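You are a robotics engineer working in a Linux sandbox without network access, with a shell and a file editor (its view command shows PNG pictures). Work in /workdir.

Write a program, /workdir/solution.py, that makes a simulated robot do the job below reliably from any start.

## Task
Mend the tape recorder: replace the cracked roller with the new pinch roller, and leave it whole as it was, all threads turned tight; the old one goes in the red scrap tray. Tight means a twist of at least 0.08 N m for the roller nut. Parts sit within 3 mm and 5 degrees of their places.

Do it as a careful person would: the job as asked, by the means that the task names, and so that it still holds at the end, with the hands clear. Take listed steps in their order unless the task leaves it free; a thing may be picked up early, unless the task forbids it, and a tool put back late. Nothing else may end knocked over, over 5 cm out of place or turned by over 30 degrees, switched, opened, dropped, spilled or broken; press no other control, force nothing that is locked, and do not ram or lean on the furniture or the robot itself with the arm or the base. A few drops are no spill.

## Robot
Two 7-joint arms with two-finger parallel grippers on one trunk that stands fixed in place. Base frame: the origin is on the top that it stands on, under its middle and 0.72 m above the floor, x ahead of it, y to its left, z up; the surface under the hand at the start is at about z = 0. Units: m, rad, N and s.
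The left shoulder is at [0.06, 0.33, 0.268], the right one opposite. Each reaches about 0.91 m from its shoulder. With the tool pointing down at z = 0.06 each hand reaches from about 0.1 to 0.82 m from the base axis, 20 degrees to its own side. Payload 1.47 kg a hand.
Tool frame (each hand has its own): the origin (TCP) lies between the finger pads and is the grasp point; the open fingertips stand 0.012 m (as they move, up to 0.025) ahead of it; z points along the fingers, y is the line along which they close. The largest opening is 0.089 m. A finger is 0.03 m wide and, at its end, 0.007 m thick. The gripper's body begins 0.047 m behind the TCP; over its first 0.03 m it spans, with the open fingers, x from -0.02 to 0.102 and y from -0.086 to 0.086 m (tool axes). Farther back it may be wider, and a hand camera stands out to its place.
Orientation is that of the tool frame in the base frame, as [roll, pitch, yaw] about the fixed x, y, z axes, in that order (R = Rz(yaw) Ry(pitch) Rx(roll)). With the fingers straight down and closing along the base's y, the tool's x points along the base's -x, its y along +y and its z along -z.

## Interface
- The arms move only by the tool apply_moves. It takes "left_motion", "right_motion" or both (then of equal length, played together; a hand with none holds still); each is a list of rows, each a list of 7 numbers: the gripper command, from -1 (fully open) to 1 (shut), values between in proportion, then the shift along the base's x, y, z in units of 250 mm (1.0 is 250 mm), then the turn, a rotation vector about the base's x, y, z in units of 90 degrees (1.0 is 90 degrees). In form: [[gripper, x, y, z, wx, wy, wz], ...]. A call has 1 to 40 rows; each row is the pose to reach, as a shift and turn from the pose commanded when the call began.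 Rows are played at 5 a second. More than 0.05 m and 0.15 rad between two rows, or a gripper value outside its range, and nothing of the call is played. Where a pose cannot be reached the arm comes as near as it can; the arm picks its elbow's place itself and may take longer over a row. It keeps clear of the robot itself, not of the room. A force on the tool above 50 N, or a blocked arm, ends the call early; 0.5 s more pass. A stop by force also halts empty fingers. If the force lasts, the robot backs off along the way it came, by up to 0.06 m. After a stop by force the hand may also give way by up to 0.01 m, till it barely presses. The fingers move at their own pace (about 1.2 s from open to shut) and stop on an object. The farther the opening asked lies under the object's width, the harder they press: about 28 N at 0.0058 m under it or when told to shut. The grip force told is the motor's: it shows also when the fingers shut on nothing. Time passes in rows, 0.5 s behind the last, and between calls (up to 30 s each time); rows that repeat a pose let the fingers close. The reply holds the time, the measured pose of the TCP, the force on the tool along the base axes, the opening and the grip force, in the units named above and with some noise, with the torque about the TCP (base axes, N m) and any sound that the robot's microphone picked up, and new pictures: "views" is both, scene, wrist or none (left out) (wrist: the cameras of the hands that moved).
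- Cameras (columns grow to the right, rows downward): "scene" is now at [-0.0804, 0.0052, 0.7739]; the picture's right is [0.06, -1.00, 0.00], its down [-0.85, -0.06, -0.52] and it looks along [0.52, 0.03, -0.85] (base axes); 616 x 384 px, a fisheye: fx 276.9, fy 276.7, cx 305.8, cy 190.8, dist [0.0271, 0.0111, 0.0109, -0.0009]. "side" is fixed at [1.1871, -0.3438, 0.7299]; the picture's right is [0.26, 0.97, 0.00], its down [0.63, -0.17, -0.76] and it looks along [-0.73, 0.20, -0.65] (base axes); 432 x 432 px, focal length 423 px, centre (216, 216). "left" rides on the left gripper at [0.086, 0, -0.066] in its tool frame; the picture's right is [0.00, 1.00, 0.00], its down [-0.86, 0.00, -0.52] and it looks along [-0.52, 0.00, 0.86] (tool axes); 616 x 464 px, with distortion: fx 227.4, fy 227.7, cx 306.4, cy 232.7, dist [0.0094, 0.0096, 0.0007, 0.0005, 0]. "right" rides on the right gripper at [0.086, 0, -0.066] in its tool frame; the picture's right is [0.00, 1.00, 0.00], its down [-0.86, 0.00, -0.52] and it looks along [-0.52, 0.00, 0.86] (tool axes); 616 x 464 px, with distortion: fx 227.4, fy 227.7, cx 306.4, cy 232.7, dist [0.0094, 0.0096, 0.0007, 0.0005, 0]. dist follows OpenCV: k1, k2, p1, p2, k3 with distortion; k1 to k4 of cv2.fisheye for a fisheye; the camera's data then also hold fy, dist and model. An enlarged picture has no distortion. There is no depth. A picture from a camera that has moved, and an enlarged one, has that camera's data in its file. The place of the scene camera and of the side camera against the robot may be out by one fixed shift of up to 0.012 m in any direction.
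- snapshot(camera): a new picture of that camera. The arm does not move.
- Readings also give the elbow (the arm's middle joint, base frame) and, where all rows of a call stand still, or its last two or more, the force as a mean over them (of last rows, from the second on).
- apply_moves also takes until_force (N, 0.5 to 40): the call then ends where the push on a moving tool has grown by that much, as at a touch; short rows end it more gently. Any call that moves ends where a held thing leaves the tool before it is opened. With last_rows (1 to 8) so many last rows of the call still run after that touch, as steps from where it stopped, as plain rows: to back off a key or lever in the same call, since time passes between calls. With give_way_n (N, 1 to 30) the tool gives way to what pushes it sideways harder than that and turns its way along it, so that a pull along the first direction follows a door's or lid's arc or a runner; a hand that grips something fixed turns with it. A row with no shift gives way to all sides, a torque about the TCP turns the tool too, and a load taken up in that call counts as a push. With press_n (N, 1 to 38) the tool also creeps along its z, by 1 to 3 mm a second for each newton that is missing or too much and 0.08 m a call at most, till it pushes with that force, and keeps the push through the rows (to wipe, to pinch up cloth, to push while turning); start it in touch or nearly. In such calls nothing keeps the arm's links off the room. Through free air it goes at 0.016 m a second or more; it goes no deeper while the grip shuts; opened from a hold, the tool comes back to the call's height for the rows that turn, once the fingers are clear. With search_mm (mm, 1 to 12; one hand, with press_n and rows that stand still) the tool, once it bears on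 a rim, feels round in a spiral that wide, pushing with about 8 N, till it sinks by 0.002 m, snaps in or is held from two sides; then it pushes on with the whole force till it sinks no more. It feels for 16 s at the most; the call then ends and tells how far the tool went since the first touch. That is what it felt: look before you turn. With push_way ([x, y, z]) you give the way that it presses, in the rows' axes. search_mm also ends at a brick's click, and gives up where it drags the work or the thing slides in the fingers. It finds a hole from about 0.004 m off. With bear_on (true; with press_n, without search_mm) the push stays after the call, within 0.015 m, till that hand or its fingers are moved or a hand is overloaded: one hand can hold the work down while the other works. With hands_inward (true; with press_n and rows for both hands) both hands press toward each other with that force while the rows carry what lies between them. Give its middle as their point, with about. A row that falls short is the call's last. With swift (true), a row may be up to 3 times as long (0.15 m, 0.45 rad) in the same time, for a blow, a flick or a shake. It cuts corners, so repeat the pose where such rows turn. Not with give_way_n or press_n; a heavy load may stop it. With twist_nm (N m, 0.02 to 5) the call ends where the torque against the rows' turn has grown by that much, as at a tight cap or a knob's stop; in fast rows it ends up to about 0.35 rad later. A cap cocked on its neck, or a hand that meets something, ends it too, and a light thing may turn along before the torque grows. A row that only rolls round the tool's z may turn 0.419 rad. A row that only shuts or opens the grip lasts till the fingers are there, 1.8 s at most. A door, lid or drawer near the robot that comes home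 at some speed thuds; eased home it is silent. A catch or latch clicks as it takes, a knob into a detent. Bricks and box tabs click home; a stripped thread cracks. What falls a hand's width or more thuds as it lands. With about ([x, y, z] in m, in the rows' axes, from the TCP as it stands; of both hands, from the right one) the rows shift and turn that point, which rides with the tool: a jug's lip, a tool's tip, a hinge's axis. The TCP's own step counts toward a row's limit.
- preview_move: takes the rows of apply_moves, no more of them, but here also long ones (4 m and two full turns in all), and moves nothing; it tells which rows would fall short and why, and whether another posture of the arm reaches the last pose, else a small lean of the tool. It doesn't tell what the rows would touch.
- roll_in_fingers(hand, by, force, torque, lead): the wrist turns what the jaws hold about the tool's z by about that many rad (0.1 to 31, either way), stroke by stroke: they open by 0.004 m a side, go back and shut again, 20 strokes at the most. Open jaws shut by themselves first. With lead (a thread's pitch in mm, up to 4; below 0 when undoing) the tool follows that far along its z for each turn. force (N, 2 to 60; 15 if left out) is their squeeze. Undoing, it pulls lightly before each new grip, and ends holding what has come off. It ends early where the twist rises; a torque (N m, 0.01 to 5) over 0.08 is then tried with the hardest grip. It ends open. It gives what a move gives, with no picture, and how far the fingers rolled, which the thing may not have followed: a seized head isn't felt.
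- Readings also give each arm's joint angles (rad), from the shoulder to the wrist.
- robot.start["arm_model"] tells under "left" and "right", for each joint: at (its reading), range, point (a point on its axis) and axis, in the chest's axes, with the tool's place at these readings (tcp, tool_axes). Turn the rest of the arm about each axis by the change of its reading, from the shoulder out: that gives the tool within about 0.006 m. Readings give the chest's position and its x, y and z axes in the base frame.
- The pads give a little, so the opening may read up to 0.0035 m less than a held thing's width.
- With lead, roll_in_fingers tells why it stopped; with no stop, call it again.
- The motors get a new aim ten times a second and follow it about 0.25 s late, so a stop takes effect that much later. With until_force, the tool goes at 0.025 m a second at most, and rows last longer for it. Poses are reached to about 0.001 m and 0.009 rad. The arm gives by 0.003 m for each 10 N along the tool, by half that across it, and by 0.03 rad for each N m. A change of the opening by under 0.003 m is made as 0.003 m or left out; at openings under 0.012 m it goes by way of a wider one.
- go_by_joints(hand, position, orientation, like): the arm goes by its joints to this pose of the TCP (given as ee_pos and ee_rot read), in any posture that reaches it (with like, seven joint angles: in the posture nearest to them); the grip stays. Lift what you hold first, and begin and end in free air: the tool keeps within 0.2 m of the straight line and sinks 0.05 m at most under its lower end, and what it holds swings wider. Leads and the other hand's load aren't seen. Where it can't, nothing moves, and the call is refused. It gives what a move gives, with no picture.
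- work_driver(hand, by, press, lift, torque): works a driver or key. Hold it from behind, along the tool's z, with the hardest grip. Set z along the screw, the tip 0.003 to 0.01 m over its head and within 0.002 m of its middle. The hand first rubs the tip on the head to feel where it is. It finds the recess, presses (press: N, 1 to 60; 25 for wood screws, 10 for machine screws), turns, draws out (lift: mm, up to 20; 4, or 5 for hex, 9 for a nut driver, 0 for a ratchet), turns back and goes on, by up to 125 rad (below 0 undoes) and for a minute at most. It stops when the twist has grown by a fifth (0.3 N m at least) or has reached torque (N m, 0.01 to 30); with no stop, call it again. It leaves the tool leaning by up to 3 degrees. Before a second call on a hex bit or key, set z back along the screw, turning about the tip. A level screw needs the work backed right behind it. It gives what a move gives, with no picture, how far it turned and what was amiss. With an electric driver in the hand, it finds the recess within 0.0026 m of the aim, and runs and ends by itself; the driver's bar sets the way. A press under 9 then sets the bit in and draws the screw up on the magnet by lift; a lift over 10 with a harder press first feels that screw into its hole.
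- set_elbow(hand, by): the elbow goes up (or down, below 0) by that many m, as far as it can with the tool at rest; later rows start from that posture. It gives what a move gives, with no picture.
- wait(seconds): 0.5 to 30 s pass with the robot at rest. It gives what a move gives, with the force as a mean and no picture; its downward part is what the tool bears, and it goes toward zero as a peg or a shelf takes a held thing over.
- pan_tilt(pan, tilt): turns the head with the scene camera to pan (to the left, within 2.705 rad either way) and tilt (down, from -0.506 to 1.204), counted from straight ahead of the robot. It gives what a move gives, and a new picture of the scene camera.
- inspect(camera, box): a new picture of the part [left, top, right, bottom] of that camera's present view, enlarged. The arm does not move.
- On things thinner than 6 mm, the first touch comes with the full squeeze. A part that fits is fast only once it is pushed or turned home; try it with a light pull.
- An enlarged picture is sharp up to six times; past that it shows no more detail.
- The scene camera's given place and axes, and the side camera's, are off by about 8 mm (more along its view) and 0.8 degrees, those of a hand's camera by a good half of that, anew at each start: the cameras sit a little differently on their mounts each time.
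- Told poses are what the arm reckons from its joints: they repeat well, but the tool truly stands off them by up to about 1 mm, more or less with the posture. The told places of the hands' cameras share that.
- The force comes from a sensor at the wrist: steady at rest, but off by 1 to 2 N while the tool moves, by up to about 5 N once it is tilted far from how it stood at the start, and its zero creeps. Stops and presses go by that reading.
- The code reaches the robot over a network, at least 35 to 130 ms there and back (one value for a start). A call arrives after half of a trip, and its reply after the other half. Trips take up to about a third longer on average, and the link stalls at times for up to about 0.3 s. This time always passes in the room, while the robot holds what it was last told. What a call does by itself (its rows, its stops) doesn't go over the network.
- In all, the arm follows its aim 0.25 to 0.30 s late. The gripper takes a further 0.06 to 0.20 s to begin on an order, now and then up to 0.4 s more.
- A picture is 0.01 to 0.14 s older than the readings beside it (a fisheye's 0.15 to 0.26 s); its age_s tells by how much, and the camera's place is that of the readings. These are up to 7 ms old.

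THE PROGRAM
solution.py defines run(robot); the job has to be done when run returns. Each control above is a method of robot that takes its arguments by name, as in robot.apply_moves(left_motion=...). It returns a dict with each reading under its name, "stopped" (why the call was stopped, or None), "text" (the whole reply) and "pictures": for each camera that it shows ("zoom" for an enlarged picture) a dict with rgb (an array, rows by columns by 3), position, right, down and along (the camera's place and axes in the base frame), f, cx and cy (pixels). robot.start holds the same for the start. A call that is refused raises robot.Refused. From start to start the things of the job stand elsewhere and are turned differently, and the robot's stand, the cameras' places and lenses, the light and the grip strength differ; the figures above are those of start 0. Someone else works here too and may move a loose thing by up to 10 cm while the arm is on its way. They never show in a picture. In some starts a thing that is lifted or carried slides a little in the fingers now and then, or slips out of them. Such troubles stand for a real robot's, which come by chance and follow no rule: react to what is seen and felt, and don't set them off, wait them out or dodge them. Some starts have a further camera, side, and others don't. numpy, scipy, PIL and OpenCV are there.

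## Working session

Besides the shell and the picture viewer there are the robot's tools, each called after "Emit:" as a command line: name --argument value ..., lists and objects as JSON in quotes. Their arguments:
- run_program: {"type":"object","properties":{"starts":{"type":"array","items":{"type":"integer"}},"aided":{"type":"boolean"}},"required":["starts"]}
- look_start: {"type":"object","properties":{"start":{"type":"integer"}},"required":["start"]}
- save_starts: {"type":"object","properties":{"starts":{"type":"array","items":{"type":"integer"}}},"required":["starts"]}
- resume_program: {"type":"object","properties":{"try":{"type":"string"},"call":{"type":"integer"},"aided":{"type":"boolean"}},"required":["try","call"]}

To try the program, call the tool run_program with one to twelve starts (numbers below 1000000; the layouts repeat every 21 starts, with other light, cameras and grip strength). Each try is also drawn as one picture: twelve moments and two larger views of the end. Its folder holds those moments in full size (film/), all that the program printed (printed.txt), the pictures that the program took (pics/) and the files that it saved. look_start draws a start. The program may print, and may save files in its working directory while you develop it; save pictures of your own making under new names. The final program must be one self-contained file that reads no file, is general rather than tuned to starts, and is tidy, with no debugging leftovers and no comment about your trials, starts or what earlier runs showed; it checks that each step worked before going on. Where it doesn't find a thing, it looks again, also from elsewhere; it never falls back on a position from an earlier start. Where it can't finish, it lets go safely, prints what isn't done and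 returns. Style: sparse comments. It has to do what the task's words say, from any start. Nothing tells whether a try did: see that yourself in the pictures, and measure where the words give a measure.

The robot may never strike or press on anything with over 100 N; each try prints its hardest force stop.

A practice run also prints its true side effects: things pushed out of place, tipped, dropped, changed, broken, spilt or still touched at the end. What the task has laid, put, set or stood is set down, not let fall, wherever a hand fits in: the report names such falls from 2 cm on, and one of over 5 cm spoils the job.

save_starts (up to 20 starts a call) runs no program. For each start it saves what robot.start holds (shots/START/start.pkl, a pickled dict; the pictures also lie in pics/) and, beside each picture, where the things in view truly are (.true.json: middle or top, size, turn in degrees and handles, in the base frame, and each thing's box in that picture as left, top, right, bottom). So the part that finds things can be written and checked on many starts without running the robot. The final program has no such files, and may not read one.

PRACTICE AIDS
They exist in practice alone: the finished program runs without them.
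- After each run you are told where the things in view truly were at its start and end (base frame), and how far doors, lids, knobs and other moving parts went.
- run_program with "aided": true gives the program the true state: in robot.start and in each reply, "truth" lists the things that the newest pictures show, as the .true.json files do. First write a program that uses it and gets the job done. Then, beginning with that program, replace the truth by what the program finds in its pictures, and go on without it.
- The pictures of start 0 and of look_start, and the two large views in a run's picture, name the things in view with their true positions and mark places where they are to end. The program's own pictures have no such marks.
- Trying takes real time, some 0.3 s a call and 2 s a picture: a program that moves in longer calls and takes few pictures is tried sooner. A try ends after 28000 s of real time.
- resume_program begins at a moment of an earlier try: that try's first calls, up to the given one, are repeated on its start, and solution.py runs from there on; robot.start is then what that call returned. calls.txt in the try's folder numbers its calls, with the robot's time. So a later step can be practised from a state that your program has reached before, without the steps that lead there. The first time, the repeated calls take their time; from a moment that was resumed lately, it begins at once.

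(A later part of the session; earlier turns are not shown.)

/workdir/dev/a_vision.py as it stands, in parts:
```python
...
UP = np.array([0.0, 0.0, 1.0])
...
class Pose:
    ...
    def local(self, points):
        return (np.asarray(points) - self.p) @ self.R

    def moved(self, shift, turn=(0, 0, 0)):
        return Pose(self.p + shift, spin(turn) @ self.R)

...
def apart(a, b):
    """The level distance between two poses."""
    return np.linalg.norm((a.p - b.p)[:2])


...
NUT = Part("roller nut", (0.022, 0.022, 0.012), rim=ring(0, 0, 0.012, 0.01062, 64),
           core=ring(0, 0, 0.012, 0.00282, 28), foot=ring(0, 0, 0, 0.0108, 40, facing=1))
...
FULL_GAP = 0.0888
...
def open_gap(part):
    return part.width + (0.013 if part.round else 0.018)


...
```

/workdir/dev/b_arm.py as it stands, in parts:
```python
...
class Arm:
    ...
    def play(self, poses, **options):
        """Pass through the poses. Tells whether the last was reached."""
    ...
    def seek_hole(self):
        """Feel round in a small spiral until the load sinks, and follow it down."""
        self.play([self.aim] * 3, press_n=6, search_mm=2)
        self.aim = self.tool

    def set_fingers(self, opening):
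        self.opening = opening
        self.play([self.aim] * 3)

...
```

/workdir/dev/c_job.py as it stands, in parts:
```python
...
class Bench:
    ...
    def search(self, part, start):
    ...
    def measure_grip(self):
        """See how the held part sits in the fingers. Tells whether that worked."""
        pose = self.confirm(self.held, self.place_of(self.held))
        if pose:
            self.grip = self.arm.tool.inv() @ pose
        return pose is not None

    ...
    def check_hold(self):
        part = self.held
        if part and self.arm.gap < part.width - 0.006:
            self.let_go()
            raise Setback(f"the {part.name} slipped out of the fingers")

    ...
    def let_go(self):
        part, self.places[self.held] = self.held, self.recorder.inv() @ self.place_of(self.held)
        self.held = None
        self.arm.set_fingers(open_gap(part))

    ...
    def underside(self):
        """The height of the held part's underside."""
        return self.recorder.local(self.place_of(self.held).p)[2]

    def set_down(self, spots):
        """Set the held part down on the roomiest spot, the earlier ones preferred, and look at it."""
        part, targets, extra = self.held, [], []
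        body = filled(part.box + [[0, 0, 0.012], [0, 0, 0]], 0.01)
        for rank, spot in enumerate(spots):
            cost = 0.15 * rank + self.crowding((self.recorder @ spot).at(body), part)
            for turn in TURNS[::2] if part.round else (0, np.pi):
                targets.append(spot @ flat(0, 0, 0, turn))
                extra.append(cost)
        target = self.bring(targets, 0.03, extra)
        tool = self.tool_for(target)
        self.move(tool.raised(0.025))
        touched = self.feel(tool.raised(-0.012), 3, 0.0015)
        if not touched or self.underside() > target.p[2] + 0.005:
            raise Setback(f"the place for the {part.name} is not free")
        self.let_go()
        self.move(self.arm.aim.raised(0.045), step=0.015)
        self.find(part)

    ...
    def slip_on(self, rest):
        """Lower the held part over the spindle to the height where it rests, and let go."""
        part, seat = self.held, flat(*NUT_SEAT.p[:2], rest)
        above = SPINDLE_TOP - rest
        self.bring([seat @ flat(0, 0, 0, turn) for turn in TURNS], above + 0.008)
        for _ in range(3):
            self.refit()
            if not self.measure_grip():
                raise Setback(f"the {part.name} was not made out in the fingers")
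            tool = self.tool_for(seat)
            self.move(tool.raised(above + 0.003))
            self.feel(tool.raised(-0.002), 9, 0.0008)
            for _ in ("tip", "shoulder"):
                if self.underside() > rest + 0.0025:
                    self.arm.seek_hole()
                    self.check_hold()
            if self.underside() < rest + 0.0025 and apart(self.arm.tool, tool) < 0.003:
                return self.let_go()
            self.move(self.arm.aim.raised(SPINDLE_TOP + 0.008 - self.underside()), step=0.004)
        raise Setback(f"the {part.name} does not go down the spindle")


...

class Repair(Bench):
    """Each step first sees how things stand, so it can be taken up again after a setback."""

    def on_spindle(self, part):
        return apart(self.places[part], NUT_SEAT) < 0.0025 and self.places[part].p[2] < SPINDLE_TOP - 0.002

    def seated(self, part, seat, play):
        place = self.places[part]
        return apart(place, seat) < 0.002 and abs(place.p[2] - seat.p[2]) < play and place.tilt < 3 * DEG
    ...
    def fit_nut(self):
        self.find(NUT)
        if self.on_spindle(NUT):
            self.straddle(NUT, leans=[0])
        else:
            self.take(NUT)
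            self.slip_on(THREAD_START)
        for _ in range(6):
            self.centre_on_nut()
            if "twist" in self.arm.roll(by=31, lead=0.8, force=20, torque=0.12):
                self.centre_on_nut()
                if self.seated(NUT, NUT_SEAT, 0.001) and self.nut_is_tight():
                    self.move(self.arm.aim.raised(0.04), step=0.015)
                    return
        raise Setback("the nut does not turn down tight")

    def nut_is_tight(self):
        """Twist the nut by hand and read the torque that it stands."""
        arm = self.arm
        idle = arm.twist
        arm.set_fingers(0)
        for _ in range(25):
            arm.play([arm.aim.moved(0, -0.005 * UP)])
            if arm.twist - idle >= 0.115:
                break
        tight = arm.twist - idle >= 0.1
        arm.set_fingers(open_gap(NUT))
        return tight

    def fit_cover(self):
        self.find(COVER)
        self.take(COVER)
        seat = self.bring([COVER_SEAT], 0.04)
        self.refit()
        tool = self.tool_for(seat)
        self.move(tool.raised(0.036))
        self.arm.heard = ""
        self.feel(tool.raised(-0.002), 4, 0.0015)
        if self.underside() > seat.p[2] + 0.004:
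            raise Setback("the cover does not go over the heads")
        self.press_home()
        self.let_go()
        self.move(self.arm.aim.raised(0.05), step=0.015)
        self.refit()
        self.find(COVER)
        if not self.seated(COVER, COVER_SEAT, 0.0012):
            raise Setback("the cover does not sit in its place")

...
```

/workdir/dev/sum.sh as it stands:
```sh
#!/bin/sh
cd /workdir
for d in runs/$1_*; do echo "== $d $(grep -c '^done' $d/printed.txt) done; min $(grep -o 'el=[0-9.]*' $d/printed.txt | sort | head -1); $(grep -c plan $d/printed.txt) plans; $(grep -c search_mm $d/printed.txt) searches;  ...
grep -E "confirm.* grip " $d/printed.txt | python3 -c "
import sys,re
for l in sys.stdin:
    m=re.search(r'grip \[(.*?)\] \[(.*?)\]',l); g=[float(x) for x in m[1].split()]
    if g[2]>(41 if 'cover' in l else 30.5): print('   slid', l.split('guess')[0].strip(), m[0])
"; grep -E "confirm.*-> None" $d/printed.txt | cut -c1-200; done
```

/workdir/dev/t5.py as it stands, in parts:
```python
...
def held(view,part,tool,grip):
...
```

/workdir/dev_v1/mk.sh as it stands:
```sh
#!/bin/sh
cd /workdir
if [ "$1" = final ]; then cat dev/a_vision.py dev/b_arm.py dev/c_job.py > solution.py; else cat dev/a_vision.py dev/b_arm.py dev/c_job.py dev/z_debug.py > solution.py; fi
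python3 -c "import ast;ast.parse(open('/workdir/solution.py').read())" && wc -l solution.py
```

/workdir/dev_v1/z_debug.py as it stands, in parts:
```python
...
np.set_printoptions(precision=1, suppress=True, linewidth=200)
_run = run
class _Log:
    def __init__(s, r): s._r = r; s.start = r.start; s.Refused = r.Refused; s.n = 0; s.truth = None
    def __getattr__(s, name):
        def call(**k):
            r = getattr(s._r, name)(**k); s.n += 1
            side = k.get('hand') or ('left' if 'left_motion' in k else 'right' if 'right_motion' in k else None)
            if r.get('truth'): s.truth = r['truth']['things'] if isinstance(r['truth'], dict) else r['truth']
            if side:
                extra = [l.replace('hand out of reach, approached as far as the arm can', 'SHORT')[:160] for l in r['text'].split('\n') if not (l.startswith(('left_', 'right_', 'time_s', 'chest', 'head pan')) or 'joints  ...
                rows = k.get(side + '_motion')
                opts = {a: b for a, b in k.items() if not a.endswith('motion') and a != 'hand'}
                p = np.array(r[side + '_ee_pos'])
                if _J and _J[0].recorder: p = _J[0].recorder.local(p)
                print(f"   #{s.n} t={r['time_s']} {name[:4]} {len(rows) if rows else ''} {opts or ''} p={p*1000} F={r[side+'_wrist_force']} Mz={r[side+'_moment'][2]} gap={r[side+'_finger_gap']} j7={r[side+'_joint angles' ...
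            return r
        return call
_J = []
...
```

```bash
cd /workdir; cut -c1-220 runs/025_start102/printed.txt
```

```text
time_s: 590.0
left_ee_pos: [0.3601, 0.3802, 0.4001]
left_ee_rot: [3.138, 0.002, 0.162]
left_wrist_force: [-0.5, -0.4, 0.6]
left_mean force: [-0.48, -0.33, 0.59]
left_moment: [0.06, -0.07, 0.0]
left_finger_gap: 0.0889
left_grasp_force: 0.0
left_joint angles: [-0.175, -0.546, 0.003, 2.047, 0.005, 1.642, -0.009]
left_elbow: [-0.0461, 0.3112, 0.5461]
right_ee_pos: [0.4215, -0.0768, 0.1298]
right_ee_rot: [-3.136, -0.002, 1.602]
right_wrist_force: [-2.7, -0.5, -0.2]
right_mean force: [-1.9, -0.35, -0.22]
right_moment: [0.02, 0.07, -0.07]
right_finger_gap: 0.0216
right_grasp_force: 28.0
right_joint angles: [0.274, 0.047, 0.337, 2.293, -0.016, 0.808, -0.981]
right_elbow: [0.1161, -0.296, 0.5579]
right joints allow a turn about the tool's z of: [4.014, -2.094]
chest position: [0.0, 0.0, 0.2681]
chest axes: [[1.0, 0.0, 0.0], [0.0, 1.0, 0.0], [0.0, 0.0, 1.0]]
head pan, tilt: [0.0, 0.949]
[{'name': 'roller nut', 'centre': [0.421, -0.078, 0.108], 'size': [0.022, 0.022, 0.012], 'yaw': 72.0, 'tilt': 180, 'foot_top_z': [0.102, 0.114]}]
shut 590.0 M [0.02, 0.07, -0.07] F [-2.7, -0.5, -0.2] gap 0.0216 28.0 j7 -0.981 rot 1.602 None None [('roller nut', None, [0.421, -0.078, 0.108])]
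0 590.8 M [0.01, 0.07, -0.1] F [-2.7, -0.3, -0.2] gap 0.0216 28.3 j7 -0.981 rot 1.6 None None [('roller nut', None, [0.421, -0.078, 0.108])]
   wait 592.4 M [0.01, 0.07, -0.1] F [-2.7, -0.4, -0.2] gap 0.0216 27.9 j7 -0.979 rot 1.6 None None [('roller nut', None, [0.421, -0.078, 0.108])]
1 593.2 M [0.0, 0.04, 0.05] F [-3.1, -0.9, 0.4] gap 0.0216 28.5 j7 -0.967 rot 1.59 None None [('roller nut', None, [0.421, -0.078, 0.108])]
2 594.1 M [0.04, 0.02, 0.06] F [-3.2, -1.1, 0.5] gap 0.0216 28.6 j7 -0.962 rot 1.583 None None [('roller nut', None, [0.421, -0.078, 0.108])]
3 594.9 M [0.03, 0.05, 0.07] F [-0.5, -0.6, -0.5] gap 0.0216 27.8 j7 -0.949 rot 1.574 None None [('roller nut', None, [0.421, -0.078, 0.108])]
4 595.8 M [0.02, 0.05, 0.09] F [-0.7, -0.6, -0.4] gap 0.0216 27.5 j7 -0.937 rot 1.56 None None [('roller nut', None, [0.421, -0.078, 0.108])]
5 596.6 M [0.04, 0.04, 0.06] F [-2.8, -1.1, 0.6] gap 0.0216 28.2 j7 -0.93 rot 1.555 None None [('roller nut', None, [0.421, -0.078, 0.108])]
   wait 598.2 M [0.05, 0.0, 0.0] F [-2.5, -0.7, 0.1] gap 0.0216 27.8 j7 -0.929 rot 1.552 None None [('roller nut', None, [0.421, -0.078, 0.108])]
6 599.0 M [0.04, -0.01, 0.08] F [-0.5, -0.5, -0.5] gap 0.0211 28.0 j7 -0.92 rot 1.542 None None [('roller nut', None, [0.421, -0.078, 0.108])]
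7 599.8 M [0.02, 0.04, 0.08] F [0.0, -0.3, -0.5] gap 0.0211 28.0 j7 -0.909 rot 1.534 None None [('roller nut', None, [0.421, -0.078, 0.108])]
8 600.7 M [0.03, 0.01, 0.11] F [0.0, -0.5, -0.5] gap 0.0211 28.0 j7 -0.897 rot 1.524 None None [('roller nut', None, [0.421, -0.078, 0.108])]
9 601.5 M [0.03, 0.0, 0.1] F [-0.1, -0.4, -0.4] gap 0.0211 28.0 j7 -0.89 rot 1.515 None None [('roller nut', None, [0.421, -0.078, 0.108])]
10 602.3 M [0.03, 0.02, 0.1] F [-0.1, -0.4, -0.3] gap 0.0211 28.1 j7 -0.878 rot 1.503 None None [('roller nut', None, [0.421, -0.078, 0.108])]
   wait 603.9 M [0.05, -0.02, 0.04] F [-0.1, -0.5, -0.4] gap 0.0211 27.9 j7 -0.876 rot 1.503 None None [('roller nut', None, [0.421, -0.078, 0.108])]
11 604.7 M [0.0, 0.01, 0.07] F [0.5, 0.5, -0.4] gap 0.0211 27.6 j7 -0.866 rot 1.493 None None [('roller nut', None, [0.421, -0.078, 0.108])]
12 605.6 M [0.03, 0.03, 0.11] F [0.0, -0.4, -0.4] gap 0.0211 27.9 j7 -0.859 rot 1.485 None None [('roller nut', None, [0.421, -0.078, 0.108])]
13 606.4 M [0.01, 0.0, 0.1] F [-0.2, -0.4, -0.3] gap 0.0211 27.9 j7 -0.846 rot 1.473 None None [('roller nut', None, [0.421, -0.078, 0.108])]
14 607.2 M [0.02, 0.03, 0.09] F [0.0, -0.3, -0.4] gap 0.0211 28.1 j7 -0.838 rot 1.466 None None [('roller nut', None, [0.421, -0.078, 0.108])]
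15 608.1 M [0.0, -0.02, 0.12] F [-0.1, -0.3, -0.4] gap 0.0211 27.8 j7 -0.82 rot 1.448 None None [('roller nut', None, [0.421, -0.078, 0.108])]
   wait 609.6 M [0.01, 0.01, 0.07] F [0.0, -0.2, -0.5] gap 0.0211 27.8 j7 -0.82 rot 1.447 None None [('roller nut', None, [0.421, -0.078, 0.108])]
16 610.5 M [0.03, 0.01, 0.11] F [-0.1, -0.5, -0.4] gap 0.0211 28.1 j7 -0.815 rot 1.442 None None [('roller nut', None, [0.421, -0.078, 0.108])]
17 611.3 M [0.03, 0.0, 0.13] F [0.0, -0.5, -0.4] gap 0.0211 27.9 j7 -0.806 rot 1.435 None None [('roller nut', None, [0.421, -0.078, 0.108])]
18 612.1 M [0.04, -0.03, 0.13] F [-0.2, -0.6, -0.3] gap 0.0211 27.7 j7 -0.798 rot 1.424 None None [('roller nut', None, [0.421, -0.078, 0.108])]
19 613.0 M [0.02, -0.02, 0.13] F [-0.2, -0.5, -0.4] gap 0.0211 28.6 j7 -0.789 rot 1.416 None None [('roller nut', None, [0.421, -0.078, 0.108])]
20 613.8 M [0.02, 0.01, 0.13] F [-0.1, -0.5, -0.5] gap 0.0211 28.1 j7 -0.771 rot 1.4 None None [('roller nut', None, [0.421, -0.078, 0.108])]
   wait 615.4 M [0.02, 0.0, 0.07] F [0.0, -0.3, -0.5] gap 0.0211 27.8 j7 -0.77 rot 1.398 None None [('roller nut', None, [0.421, -0.078, 0.108])]
21 616.2 M [0.04, 0.02, 0.09] F [0.2, -0.3, -0.5] gap 0.0211 27.5 j7 -0.766 rot 1.393 None None [('roller nut', None, [0.421, -0.078, 0.108])]
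22 617.1 M [0.02, 0.01, 0.14] F [0.0, -0.5, -0.4] gap 0.0211 27.6 j7 -0.757 rot 1.386 None None [('roller nut', None, [0.421, -0.078, 0.108])]
23 617.9 M [0.01, 0.01, 0.13] F [-0.1, -0.3, -0.4] gap 0.0211 27.6 j7 -0.749 rot 1.376 None None [('roller nut', None, [0.421, -0.078, 0.108])]
24 618.7 M [0.02, 0.01, 0.15] F [-0.2, -0.4, -0.5] gap 0.0211 28.4 j7 -0.735 rot 1.36 None None [('roller nut', None, [0.421, -0.078, 0.108])]
25 619.5 M [0.04, -0.03, 0.1] F [-0.3, -0.5, -0.7] gap 0.0211 28.1 j7 -0.73 rot 1.354 None None [('roller nut', None, [0.421, -0.078, 0.108])]
   wait 621.1 M [0.02, -0.01, 0.09] F [-0.2, -0.4, -0.4] gap 0.0211 27.9 j7 -0.728 rot 1.352 None None [('roller nut', None, [0.421, -0.078, 0.108])]
26 622.0 M [0.04, 0.02, 0.14] F [-0.1, -0.5, -0.4] gap 0.0211 27.5 j7 -0.721 rot 1.344 None None [('roller nut', None, [0.421, -0.078, 0.108])]
27 622.8 M [0.02, 0.12, 0.11] F [-0.3, -0.7, 0.1] gap 0.0211 28.6 j7 -0.71 rot 1.335 None None [('roller nut', None, [0.421, -0.078, 0.108])]
28 623.6 M [0.04, 0.06, 0.14] F [0.3, -0.3, -0.7] gap 0.0211 28.3 j7 -0.703 rot 1.326 None None [('roller nut', None, [0.421, -0.078, 0.108])]
29 624.4 M [0.03, 0.02, 0.11] F [-0.1, -0.5, -0.4] gap 0.0211 27.8 j7 -0.691 rot 1.311 None None [('roller nut', None, [0.421, -0.078, 0.108])]
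30 625.3 M [0.05, 0.04, 0.12] F [0.1, -0.5, -0.3] gap 0.0211 28.5 j7 -0.67 rot 1.29 None None [('roller nut', None, [0.421, -0.078, 0.108])]
   wait 626.9 M [0.05, 0.13, 0.11] F [0.2, -0.2, -0.3] gap 0.0211 28.1 j7 -0.663 rot 1.283 None None [('roller nut', None, [0.421, -0.078, 0.108])]
31 627.8 M [-0.03, 0.04, 0.16] F [-0.1, -0.8, -0.1] gap 0.0211 27.8 j7 -0.63 rot 1.256 None None [('roller nut', None, [0.421, -0.078, 0.108])]
32 628.6 M [0.04, -0.03, 0.26] F [0.1, -0.2, -0.6] gap 0.0216 28.2 j7 -0.602 rot 1.227 None None [('roller nut', None, [0.421, -0.078, 0.108])]
33 629.4 M [0.02, 0.01, 0.29] F [0.3, -0.2, -0.5] gap 0.0216 27.5 j7 -0.576 rot 1.201 None None [('roller nut', None, [0.421, -0.078, 0.108])]
34 630.2 M [0.01, 0.0, 0.28] F [0.2, -0.1, -0.5] gap 0.0216 27.6 j7 -0.545 rot 1.171 None None [('roller nut', None, [0.421, -0.078, 0.108])]
35 631.1 M [-0.02, -0.02, 0.26] F [0.1, -0.2, -0.3] gap 0.0216 28.0 j7 -0.513 rot 1.14 None None [('roller nut', None, [0.421, -0.078, 0.108])]
   wait 632.7 M [-0.08, -0.09, 0.17] F [0.1, 0.3, -0.5] gap 0.0216 27.7 j7 -0.506 rot 1.136 None None [('roller nut', None, [0.421, -0.078, 0.108])]
36 633.5 M [0.02, 0.0, 0.24] F [-0.3, -0.6, -0.2] gap 0.022 27.7 j7 -0.476 rot 1.108 None None [('roller nut', None, [0.421, -0.078, 0.108])]
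37 634.3 M [0.0, 0.01, 0.22] F [0.0, -0.3, -0.5] gap 0.022 28.0 j7 -0.449 rot 1.08 None None [('roller nut', None, [0.421, -0.078, 0.108])]
38 635.2 M [0.02, 0.05, 0.21] F [0.2, -0.4, -0.4] gap 0.022 28.1 j7 -0.414 rot 1.045 None None [('roller nut', None, [0.421, -0.078, 0.108])]
39 636.0 M [0.0, 0.01, 0.16] F [0.2, -0.1, -0.6] gap 0.022 28.5 j7 -0.384 rot 1.016 None None [('roller nut', None, [0.421, -0.078, 0.108])]
40 636.8 M [0.02, 0.0, 0.18] F [0.1, -0.3, -0.4] gap 0.022 28.1 j7 -0.354 rot 0.986 None None [('roller nut', None, [0.421, -0.078, 0.108])]
   wait 638.4 M [0.09, 0.11, 0.08] F [0.5, -0.5, -0.5] gap 0.022 27.5 j7 -0.356 rot 0.985 None None [('roller nut', None, [0.421, -0.078, 0.108])]
41 639.2 M [0.01, 0.01, 0.16] F [0.5, -0.4, -0.5] gap 0.022 27.5 j7 -0.33 rot 0.956 None None [('roller nut', None, [0.421, -0.078, 0.108])]
42 640.1 M [0.02, 0.03, 0.12] F [0.3, -0.3, -0.4] gap 0.022 27.8 j7 -0.297 rot 0.925 None None [('roller nut', None, [0.421, -0.078, 0.108])]
43 640.9 M [0.02, 0.0, 0.12] F [0.2, -0.3, -0.3] gap 0.0216 28.4 j7 -0.265 rot 0.892 None None [('roller nut', None, [0.421, -0.078, 0.108])]
44 641.8 M [0.0, 0.02, 0.09] F [0.3, -0.1, -0.4] gap 0.0216 27.8 j7 -0.237 rot 0.864 None None [('roller nut', None, [0.421, -0.078, 0.108])]
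45 642.6 M [-0.01, -0.01, 0.04] F [-0.1, -0.2, -0.5] gap 0.0216 27.0 j7 -0.206 rot 0.833 None None [('roller nut', None, [0.421, -0.078, 0.108])]
   wait 644.2 M [0.01, 0.02, -0.01] F [0.0, -0.1, -0.5] gap 0.0216 28.0 j7 -0.206 rot 0.831 None None [('roller nut', None, [0.421, -0.078, 0.108])]
46 645.0 M [0.0, -0.02, 0.09] F [0.1, -0.1, -0.5] gap 0.0216 27.7 j7 -0.18 rot 0.805 None None [('roller nut', None, [0.421, -0.078, 0.108])]
47 645.8 M [-0.01, -0.01, 0.14] F [0.2, -0.2, -0.4] gap 0.0211 27.7 j7 -0.15 rot 0.775 None None [('roller nut', None, [0.421, -0.078, 0.108])]
48 646.6 M [0.0, -0.04, 0.2] F [0.4, -0.3, -0.6] gap 0.0211 28.5 j7 -0.122 rot 0.747 None None [('roller nut', None, [0.421, -0.078, 0.108])]
49 647.5 M [0.01, -0.03, 0.21] F [0.2, -0.5, -0.4] gap 0.0211 27.9 j7 -0.089 rot 0.715 None None [('roller nut', None, [0.421, -0.078, 0.108])]
50 648.3 M [-0.03, -0.01, 0.28] F [0.4, -0.3, -0.4] gap 0.0216 27.8 j7 -0.061 rot 0.688 None None [('roller nut', None, [0.421, -0.078, 0.108])]
   wait 649.9 M [-0.05, -0.03, 0.25] F [0.3, -0.1, -0.4] gap 0.0216 27.7 j7 -0.059 rot 0.686 None None [('roller nut', None, [0.421, -0.078, 0.108])]
51 650.7 M [0.04, -0.04, 0.28] F [2.4, -0.6, -0.5] gap 0.0216 27.6 j7 -0.03 rot 0.66 None None [('roller nut', None, [0.421, -0.078, 0.108])]
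52 651.5 M [0.05, 0.0, 0.27] F [0.5, -1.1, -0.4] gap 0.0216 28.3 j7 -0.003 rot 0.632 None None [('roller nut', None, [0.421, -0.078, 0.108])]
53 652.4 M [0.02, -0.01, 0.25] F [0.3, -0.7, -0.7] gap 0.022 28.2 j7 0.03 rot 0.6 None None [('roller nut', None, [0.421, -0.078, 0.108])]
54 653.2 M [0.0, -0.01, 0.24] F [0.2, -0.4, -0.4] gap 0.022 28.4 j7 0.063 rot 0.566 None None [('roller nut', None, [0.421, -0.078, 0.108])]
55 654.0 M [0.02, 0.03, 0.18] F [0.3, -0.6, -0.2] gap 0.022 28.0 j7 0.098 rot 0.532 None None [('roller nut', None, [0.421, -0.078, 0.108])]
   wait 655.6 M [0.02, 0.02, 0.15] F [0.2, -0.4, -0.3] gap 0.022 27.9 j7 0.098 rot 0.531 None None [('roller nut', None, [0.421, -0.078, 0.108])]
56 656.5 M [-0.01, -0.03, 0.18] F [2.5, 0.0, -0.5] gap 0.022 27.6 j7 0.124 rot 0.504 None None [('roller nut', None, [0.421, -0.078, 0.108])]
57 657.3 M [-0.04, -0.02, 0.18] F [0.0, -0.8, -0.2] gap 0.022 28.1 j7 0.15 rot 0.475 None None [('roller nut', None, [0.421, -0.078, 0.108])]
58 658.1 M [0.01, 0.0, 0.17] F [0.3, -0.6, -0.5] gap 0.022 27.9 j7 0.178 rot 0.447 None None [('roller nut', None, [0.421, -0.078, 0.108])]
59 659.0 M [0.02, 0.02, 0.14] F [0.3, -0.5, -0.4] gap 0.022 28.0 j7 0.211 rot 0.414 None None [('roller nut', None, [0.421, -0.078, 0.108])]
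60 659.8 M [-0.02, -0.03, 0.1] F [2.4, -0.4, -0.7] gap 0.022 28.1 j7 0.244 rot 0.381 None None [('roller nut', None, [0.421, -0.078, 0.108])]
   wait 661.4 M [-0.12, -0.06, 0.06] F [0.2, 0.2, -0.6] gap 0.022 28.0 j7 0.248 rot 0.38 None None [('roller nut', None, [0.421, -0.078, 0.108])]
61 662.2 M [0.0, -0.03, 0.11] F [0.0, -0.2, -0.5] gap 0.0216 28.4 j7 0.265 rot 0.356 None None [('roller nut', None, [0.421, -0.078, 0.108])]
62 663.1 M [-0.01, -0.02, 0.08] F [-0.1, -0.2, -0.4] gap 0.0216 28.1 j7 0.3 rot 0.319 None None [('roller nut', None, [0.421, -0.078, 0.108])]
63 663.9 M [0.01, 0.0, 0.08] F [0.0, -0.3, -0.4] gap 0.0216 28.1 j7 0.328 rot 0.293 None None [('roller nut', None, [0.421, -0.078, 0.108])]
64 664.7 M [0.0, -0.01, 0.13] F [0.0, -0.3, -0.6] gap 0.0211 27.7 j7 0.358 rot 0.262 None None [('roller nut', None, [0.421, -0.078, 0.108])]
65 665.5 M [0.0, -0.02, 0.16] F [-0.1, -0.4, -0.3] gap 0.0211 28.2 j7 0.386 rot 0.238 None None [('roller nut', None, [0.421, -0.078, 0.108])]
   wait 667.1 M [0.03, -0.03, 0.11] F [-0.3, -0.4, -0.3] gap 0.0211 27.6 j7 0.384 rot 0.236 None None [('roller nut', None, [0.421, -0.078, 0.108])]
66 668.0 M [-0.04, -0.01, 0.22] F [0.1, -0.1, -0.3] gap 0.0211 28.3 j7 0.415 rot 0.206 None None [('roller nut', None, [0.421, -0.078, 0.108])]
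67 668.8 M [0.0, -0.01, 0.25] F [0.1, -0.5, -0.3] gap 0.0216 27.7 j7 0.445 rot 0.177 None None [('roller nut', None, [0.421, -0.078, 0.108])]
68 669.6 M [-0.01, 0.01, 0.29] F [0.2, -0.3, -0.6] gap 0.0216 28.1 j7 0.471 rot 0.15 None None [('roller nut', None, [0.421, -0.078, 0.108])]
69 670.5 M [0.02, -0.01, 0.26] F [0.0, -0.6, -0.3] gap 0.0216 28.1 j7 0.503 rot 0.119 None None [('roller nut', None, [0.421, -0.078, 0.108])]
                                                                                                                                                                                                                            
```

```bash
cd /workdir; cat > solution.py <<'E'
import numpy as np
def run(robot):
    side='right'
    def show(r,tag,pic):
        t=[x['yaw'] for x in (r['truth']['things'] if isinstance(r.get('truth'),dict) else r.get('truth') or []) if 'nut' in x['name']] if pic else ''
        print(tag,r['time_s'],'Mz',r[side+'_moment'][2],'F',r[side+'_wrist_force'],'gap',r[side+'_finger_gap'],'rot %.1f'%np.degrees(r[side+'_ee_rot'][2]),r.get('heard') or '',r['stopped'] or '',t)
    r=robot.apply_moves(right_motion=[[1,0,0,0,0,0,0]]*4,views='wrist'); show(r,'shut',1)
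    for sign,n in ((1,42),(-1,100),(1,110)):
        print('---',sign)
        for i in range(n):
            r=robot.apply_moves(right_motion=[[1,0,0,0,0,0,-sign*0.01/(np.pi/2)]],views='wrist' if i%4==3 else 'none'); show(r,i,i%4==3)
            if 'crack' in r['text']: break
    print(' '*4000)
E
```

```text
(no output)
```

Emit:
resume_program --try "024_start102" --call 163 --aided true

```text
start 102: the program ran to its end; ended at 801 s after 253 calls; force stops 0; side effects: reel nut is still touched; picture: runs/026_start102/film.png
truly, at the start (base frame, m): tape recorder middle [0.408, -0.149, 0.061], turned 140.0 degrees; pinch roller middle [0.611, -0.242, 0.014], turned 140.0 degrees; head cover middle [0.446, -0.104, 0.101], turned 140.0 degrees; red scrap tray inside top [0.248, 0.041, 0.012], turned 140.0 degrees; recorder leaflet middle [0.295, -0.461, 0.107], turned 119.0 degrees; repair board middle [0.408, -0.149, 0.004], turned 140.0 degrees; red scrap tray middle [0.248, 0.041, 0.019], turned 140.0 degrees
truly, at the end (base frame, m): tape recorder middle [0.409, -0.148, 0.061], turned 140.0 degrees; pinch roller middle [0.422, -0.078, 0.095], turned -120.0 degrees; roller nut middle [0.422, -0.078, 0.108], turned 58.0 degrees; head cover middle [0.174, -0.046, 0.026], turned -41.0 degrees; cracked roller middle [0.248, 0.043, 0.018], turned 159.0 degrees; red scrap tray inside top [0.248, 0.041, 0.012], turned 140.0 degrees; repair board middle [0.409, -0.148, 0.004], turned 140.0 degrees; red scrap tray middle [0.248, 0.041, 0.019], turned 140.0 degrees; recorder leaflet middle [0.295, -0.461, 0.107], turned 119.0 degrees
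```

```bash
cd /workdir; python3 - <<'E'
import re
for l in open('runs/026_start102/printed.txt'):
    m=re.search(r'Mz (\S+) F.*gap (\S+) rot (\S+)(.*)',l)
    if not m: print(l.strip()); continue
    print(f"{m[1]}/{m[2][-2:]}",end=' ')
    if m[4].strip(): print('| rot',m[3],m[4].strip())
E
```

```text
-0.07/16 | rot 91.8 [72.0]
--- 1
-0.1/16 0.05/16 0.07/16 0.09/16 | rot 90.1 [72.0]
0.09/16 0.09/16 0.1/16 0.09/11 | rot 87.8 [71.0]
0.08/11 0.11/11 0.08/11 0.09/11 | rot 85.4 [69.0]
0.1/11 0.11/11 0.12/11 0.12/11 | rot 83.3 [67.0]
0.11/11 0.12/11 0.12/11 0.12/11 | rot 81.0 [65.0]
0.13/11 0.11/11 0.1/11 0.12/11 | rot 78.8 [63.0]
0.1/11 0.13/11 0.14/11 0.1/11 | rot 76.2 [61.0]
0.12/11 0.13/11 0.13/11 0.12/11 | rot 74.3 [60.0]
0.12/11 0.13/11 0.12/11 0.21/11 | rot 72.0 [58.0]
0.21/11 0.21/11 0.26/16 0.26/16 | rot 69.6 [58.0]
0.29/16 0.3/16 --- -1
0.05/16 -0.07/16 -0.1/16 -0.1/16 | rot 70.2 [58.0]
-0.11/16 -0.05/11 -0.13/11 -0.14/11 | rot 72.6 [59.0]
-0.12/11 -0.11/11 -0.14/11 -0.15/11 | rot 74.7 [61.0]
-0.15/11 -0.15/11 -0.15/11 -0.15/11 | rot 76.9 [63.0]
-0.13/11 -0.14/11 -0.14/11 -0.14/11 | rot 79.2 [65.0]
-0.14/11 -0.14/11 -0.14/11 -0.14/11 | rot 81.6 [67.0]
-0.14/11 -0.13/11 -0.12/11 -0.12/11 | rot 84.1 [69.0]
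-0.12/11 -0.11/11 -0.11/11 -0.1/11 | rot 86.2 [71.0]
-0.11/11 -0.1/11 -0.1/11 -0.09/11 | rot 88.4 [74.0]
-0.09/11 -0.09/11 -0.08/11 -0.09/11 | rot 90.8 [76.0]
-0.08/11 -0.07/11 -0.08/11 -0.08/11 | rot 93.2 [78.0]
-0.07/11 -0.06/11 -0.06/11 -0.06/11 | rot 95.4 [80.0]
-0.05/11 -0.05/11 -0.05/11 -0.04/11 | rot 97.8 [83.0]
-0.04/11 -0.04/11 -0.03/11 -0.03/11 | rot 99.9 [85.0]
-0.03/11 -0.02/11 -0.01/11 -0.02/11 | rot 102.3 [87.0]
-0.02/11 -0.02/11 -0.02/11 -0.02/11 | rot 104.6 [89.0]
-0.02/11 -0.02/11 -0.02/11 -0.02/11 | rot 106.8 [92.0]
-0.02/11 -0.02/11 -0.02/11 -0.02/11 | rot 109.0 [94.0]
-0.02/11 -0.02/11 -0.02/11 -0.02/11 | rot 111.2 [96.0]
-0.02/11 -0.02/11 -0.02/11 -0.02/11 | rot 113.8 [99.0]
-0.02/11 -0.02/11 -0.02/11 -0.02/11 | rot 116.1 [101.0]
-0.02/11 -0.02/11 -0.01/11 -0.02/11 | rot 118.3 [103.0]
-0.02/11 -0.02/11 -0.02/11 -0.02/11 | rot 120.5 [105.0]
-0.02/11 -0.02/11 -0.02/11 -0.02/11 | rot 122.8 [108.0]
-0.02/11 -0.03/11 -0.03/11 -0.02/11 | rot 125.0 [110.0]
--- 1
0.01/11 0.0/11 0.01/11 0.01/11 | rot 123.1 [108.0]
0.01/11 0.01/11 0.01/11 0.01/11 | rot 120.6 [105.0]
0.01/11 0.01/11 0.01/11 0.01/11 | rot 118.5 [103.0]
0.02/11 0.01/11 0.01/11 0.01/11 | rot 116.1 [101.0]
0.01/11 0.0/11 0.01/11 0.01/11 | rot 114.0 [99.0]
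0.01/11 0.02/11 0.01/11 0.01/11 | rot 111.6 [96.0]
0.01/11 0.01/11 0.01/11 0.01/11 | rot 109.4 [94.0]
0.01/11 0.01/11 0.01/11 0.01/11 | rot 107.0 [92.0]
0.01/11 0.01/11 0.01/11 0.01/11 | rot 104.9 [90.0]
0.01/11 0.01/11 0.01/11 0.01/11 | rot 102.5 [87.0]
0.01/11 0.02/11 0.01/11 0.01/11 | rot 100.4 [85.0]
0.02/11 0.02/11 0.02/11 0.03/11 | rot 98.1 [83.0]
0.03/11 0.03/11 0.04/11 0.05/11 | rot 95.7 [81.0]
0.04/11 0.05/11 0.06/11 0.05/11 | rot 93.5 [78.0]
0.06/11 0.07/11 0.06/11 0.07/11 | rot 91.2 [76.0]
0.08/11 0.08/11 0.08/11 0.09/11 | rot 89.0 [74.0]
0.09/11 0.1/11 0.1/11 0.1/11 | rot 86.8 [72.0]
0.09/11 0.1/11 0.11/11 0.1/11 | rot 84.5 [69.0]
0.11/11 0.11/11 0.12/11 0.12/11 | rot 82.2 [67.0]
0.13/11 0.13/11 0.12/11 0.13/11 | rot 79.9 [65.0]
0.13/11 0.13/11 0.11/11 0.13/11 | rot 77.5 [63.0]
0.14/11 0.09/11 0.1/11 0.14/11 | rot 75.3 [61.0]
0.12/11 0.12/11 0.14/11 0.14/11 | rot 73.1 [59.0]
0.13/11 0.18/11 0.21/11 0.22/11 | rot 71.0 [58.0]
0.23/16 0.23/16 0.27/16 0.3/16 | rot 68.8 [58.0]
0.29/16 0.31/16 0.27/16 0.26/16 | rot 66.3 [58.0]
0.21/16 0.26/16 0.25/16 0.21/22 | rot 64.2 [58.0]
0.23/22 0.22/22 
```

```bash
cd /workdir; python3 - <<'E'
s=open('dev/c_job.py').read()
old=s[s.index('    def nut_is_tight(self):'):s.index('    def fit_cover(self):')]
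new='''    def nut_is_tight(self):
        """Twist the nut home in small steps and read the torque that it stands."""
        arm = self.arm
        idle, most = arm.twist, 0
        arm.set_fingers(0)
        for _ in range(50):
            arm.play([arm.aim.moved(0, -0.016 * UP)])
            most = max(most, arm.twist - idle)
            if most > 2.5 * TIGHT:
                break
        arm.set_fingers(open_gap(NUT))
        return most > 1.5 * TIGHT

'''
s=s.replace(old,new)
s=s.replace('''class Repair(Bench):''','''TIGHT = 0.08


class Repair(Bench):''')
s=s.replace("force=20, torque=0.12):","force=20, torque=1.5 * TIGHT):")
s=s.replace('''    def set_down(self, spots):''','''    def is_down(self, height):
        """Whether the held part's underside is below that height. It may have slid on the way."""
        return self.underside() < height or (self.measure_grip() and self.underside() < height)

    def set_down(self, spots):''')
s=s.replace("if not touched or self.underside() > target.p[2] + 0.005:","if not touched or not self.is_down(target.p[2] + 0.005):")
old=s[s.index('            for _ in ("tip", "shoulder"):'):s.index('                return self.let_go()')]
new='''            for _ in ("tip", "shoulder"):
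                if not self.is_down(rest + 0.0025):
                    self.arm.seek_hole()
                    self.check_hold()
            if self.is_down(rest + 0.0025) and apart(self.arm.tool, tool) < 0.003:
'''
s=s.replace(old,new)
s=s.replace("        if self.underside() > seat.p[2] + 0.004:\n","        if not self.is_down(seat.p[2] + 0.004):\n")
open('dev/c_job.py','w').write(s)

s=open('dev/z_debug.py').read()
s=s.replace('''            r = getattr(s._r, name)(**k); s.n += 1
''','''            r = s.maybe_drop(name, k) or getattr(s._r, name)(**k); s.n += 1
''')
s=s.replace('''    def __getattr__(s, name):
''','''    def maybe_drop(s, name, k):
        j = _J and _J[0]
        if not (DROP and name == 'apply_moves' and len(k) == 1 and j and j.held): return
        (key, rows), = k.items()
        if np.abs(rows[-1][1:4]).max() * 250 < 30 or j.held.name not in DROP_PARTS: return
        if not hasattr(_Log, 'rng'): _Log.rng = np.random.default_rng(int(abs(j.recorder.p[0]) * 1e7)); _Log.drops = {}
        length = np.linalg.norm(np.diff([[0, 0, 0]] + [r[1:4] for r in rows], axis=0), axis=1).sum() * 0.25
        if _Log.drops.get(j.held.name, 0) >= DROP_MAX or _Log.rng.random() > DROP * min(1, length / 0.2): return
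        _Log.drops[j.held.name] = _Log.drops.get(j.held.name, 0) + 1
        i = int(_Log.rng.integers(0, max(1, len(rows) - 2)))
        rows = [list(r) for r in rows[:i + 4]]
        for r in rows[i:]: r[0] = float(1 - 2 * (j.held.width + 0.005) / FULL_GAP)
        s._r.apply_moves(**{key: rows + rows[-1:] * 2}); s.n += 1
        r = s._r.apply_moves(**{key: [[1, 0, 0, 0, 0, 0, 0]] * 3}, views='both'); r['stopped'] = 'made drop'
        nm = {'new roller': 'pinch roller'}.get(j.held.name, j.held.name)
        th = r['truth']['things'] if isinstance(r.get('truth'), dict) else r.get('truth') or []
        print('DROP', j.held.name, 'row', i, 'of', len(k[key]), [(j.recorder.local(t['centre']).round(3).tolist(), t.get('tilt'), t.get('yaw')) for t in th if t['name'] == nm and 'centre' in t])
        return r
    def __getattr__(s, name):
''')
s=s.replace("_run = run\n","_run = run\nDROP, DROP_MAX, DROP_PARTS = 0.6, 3, ('head cover', 'roller nut', 'new roller', 'cracked roller')\n")
s=s.replace("if not hasattr(_Log, 'rng'):","if 'rng' not in _Log.__dict__:")
open('dev/z_debug.py','w').write(s)
E
sed -i 's/setback|NOT DONE/DROP|setback|NOT DONE/' dev/sum.sh; dev/mk.sh
```

```text
1211 solution.py
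```

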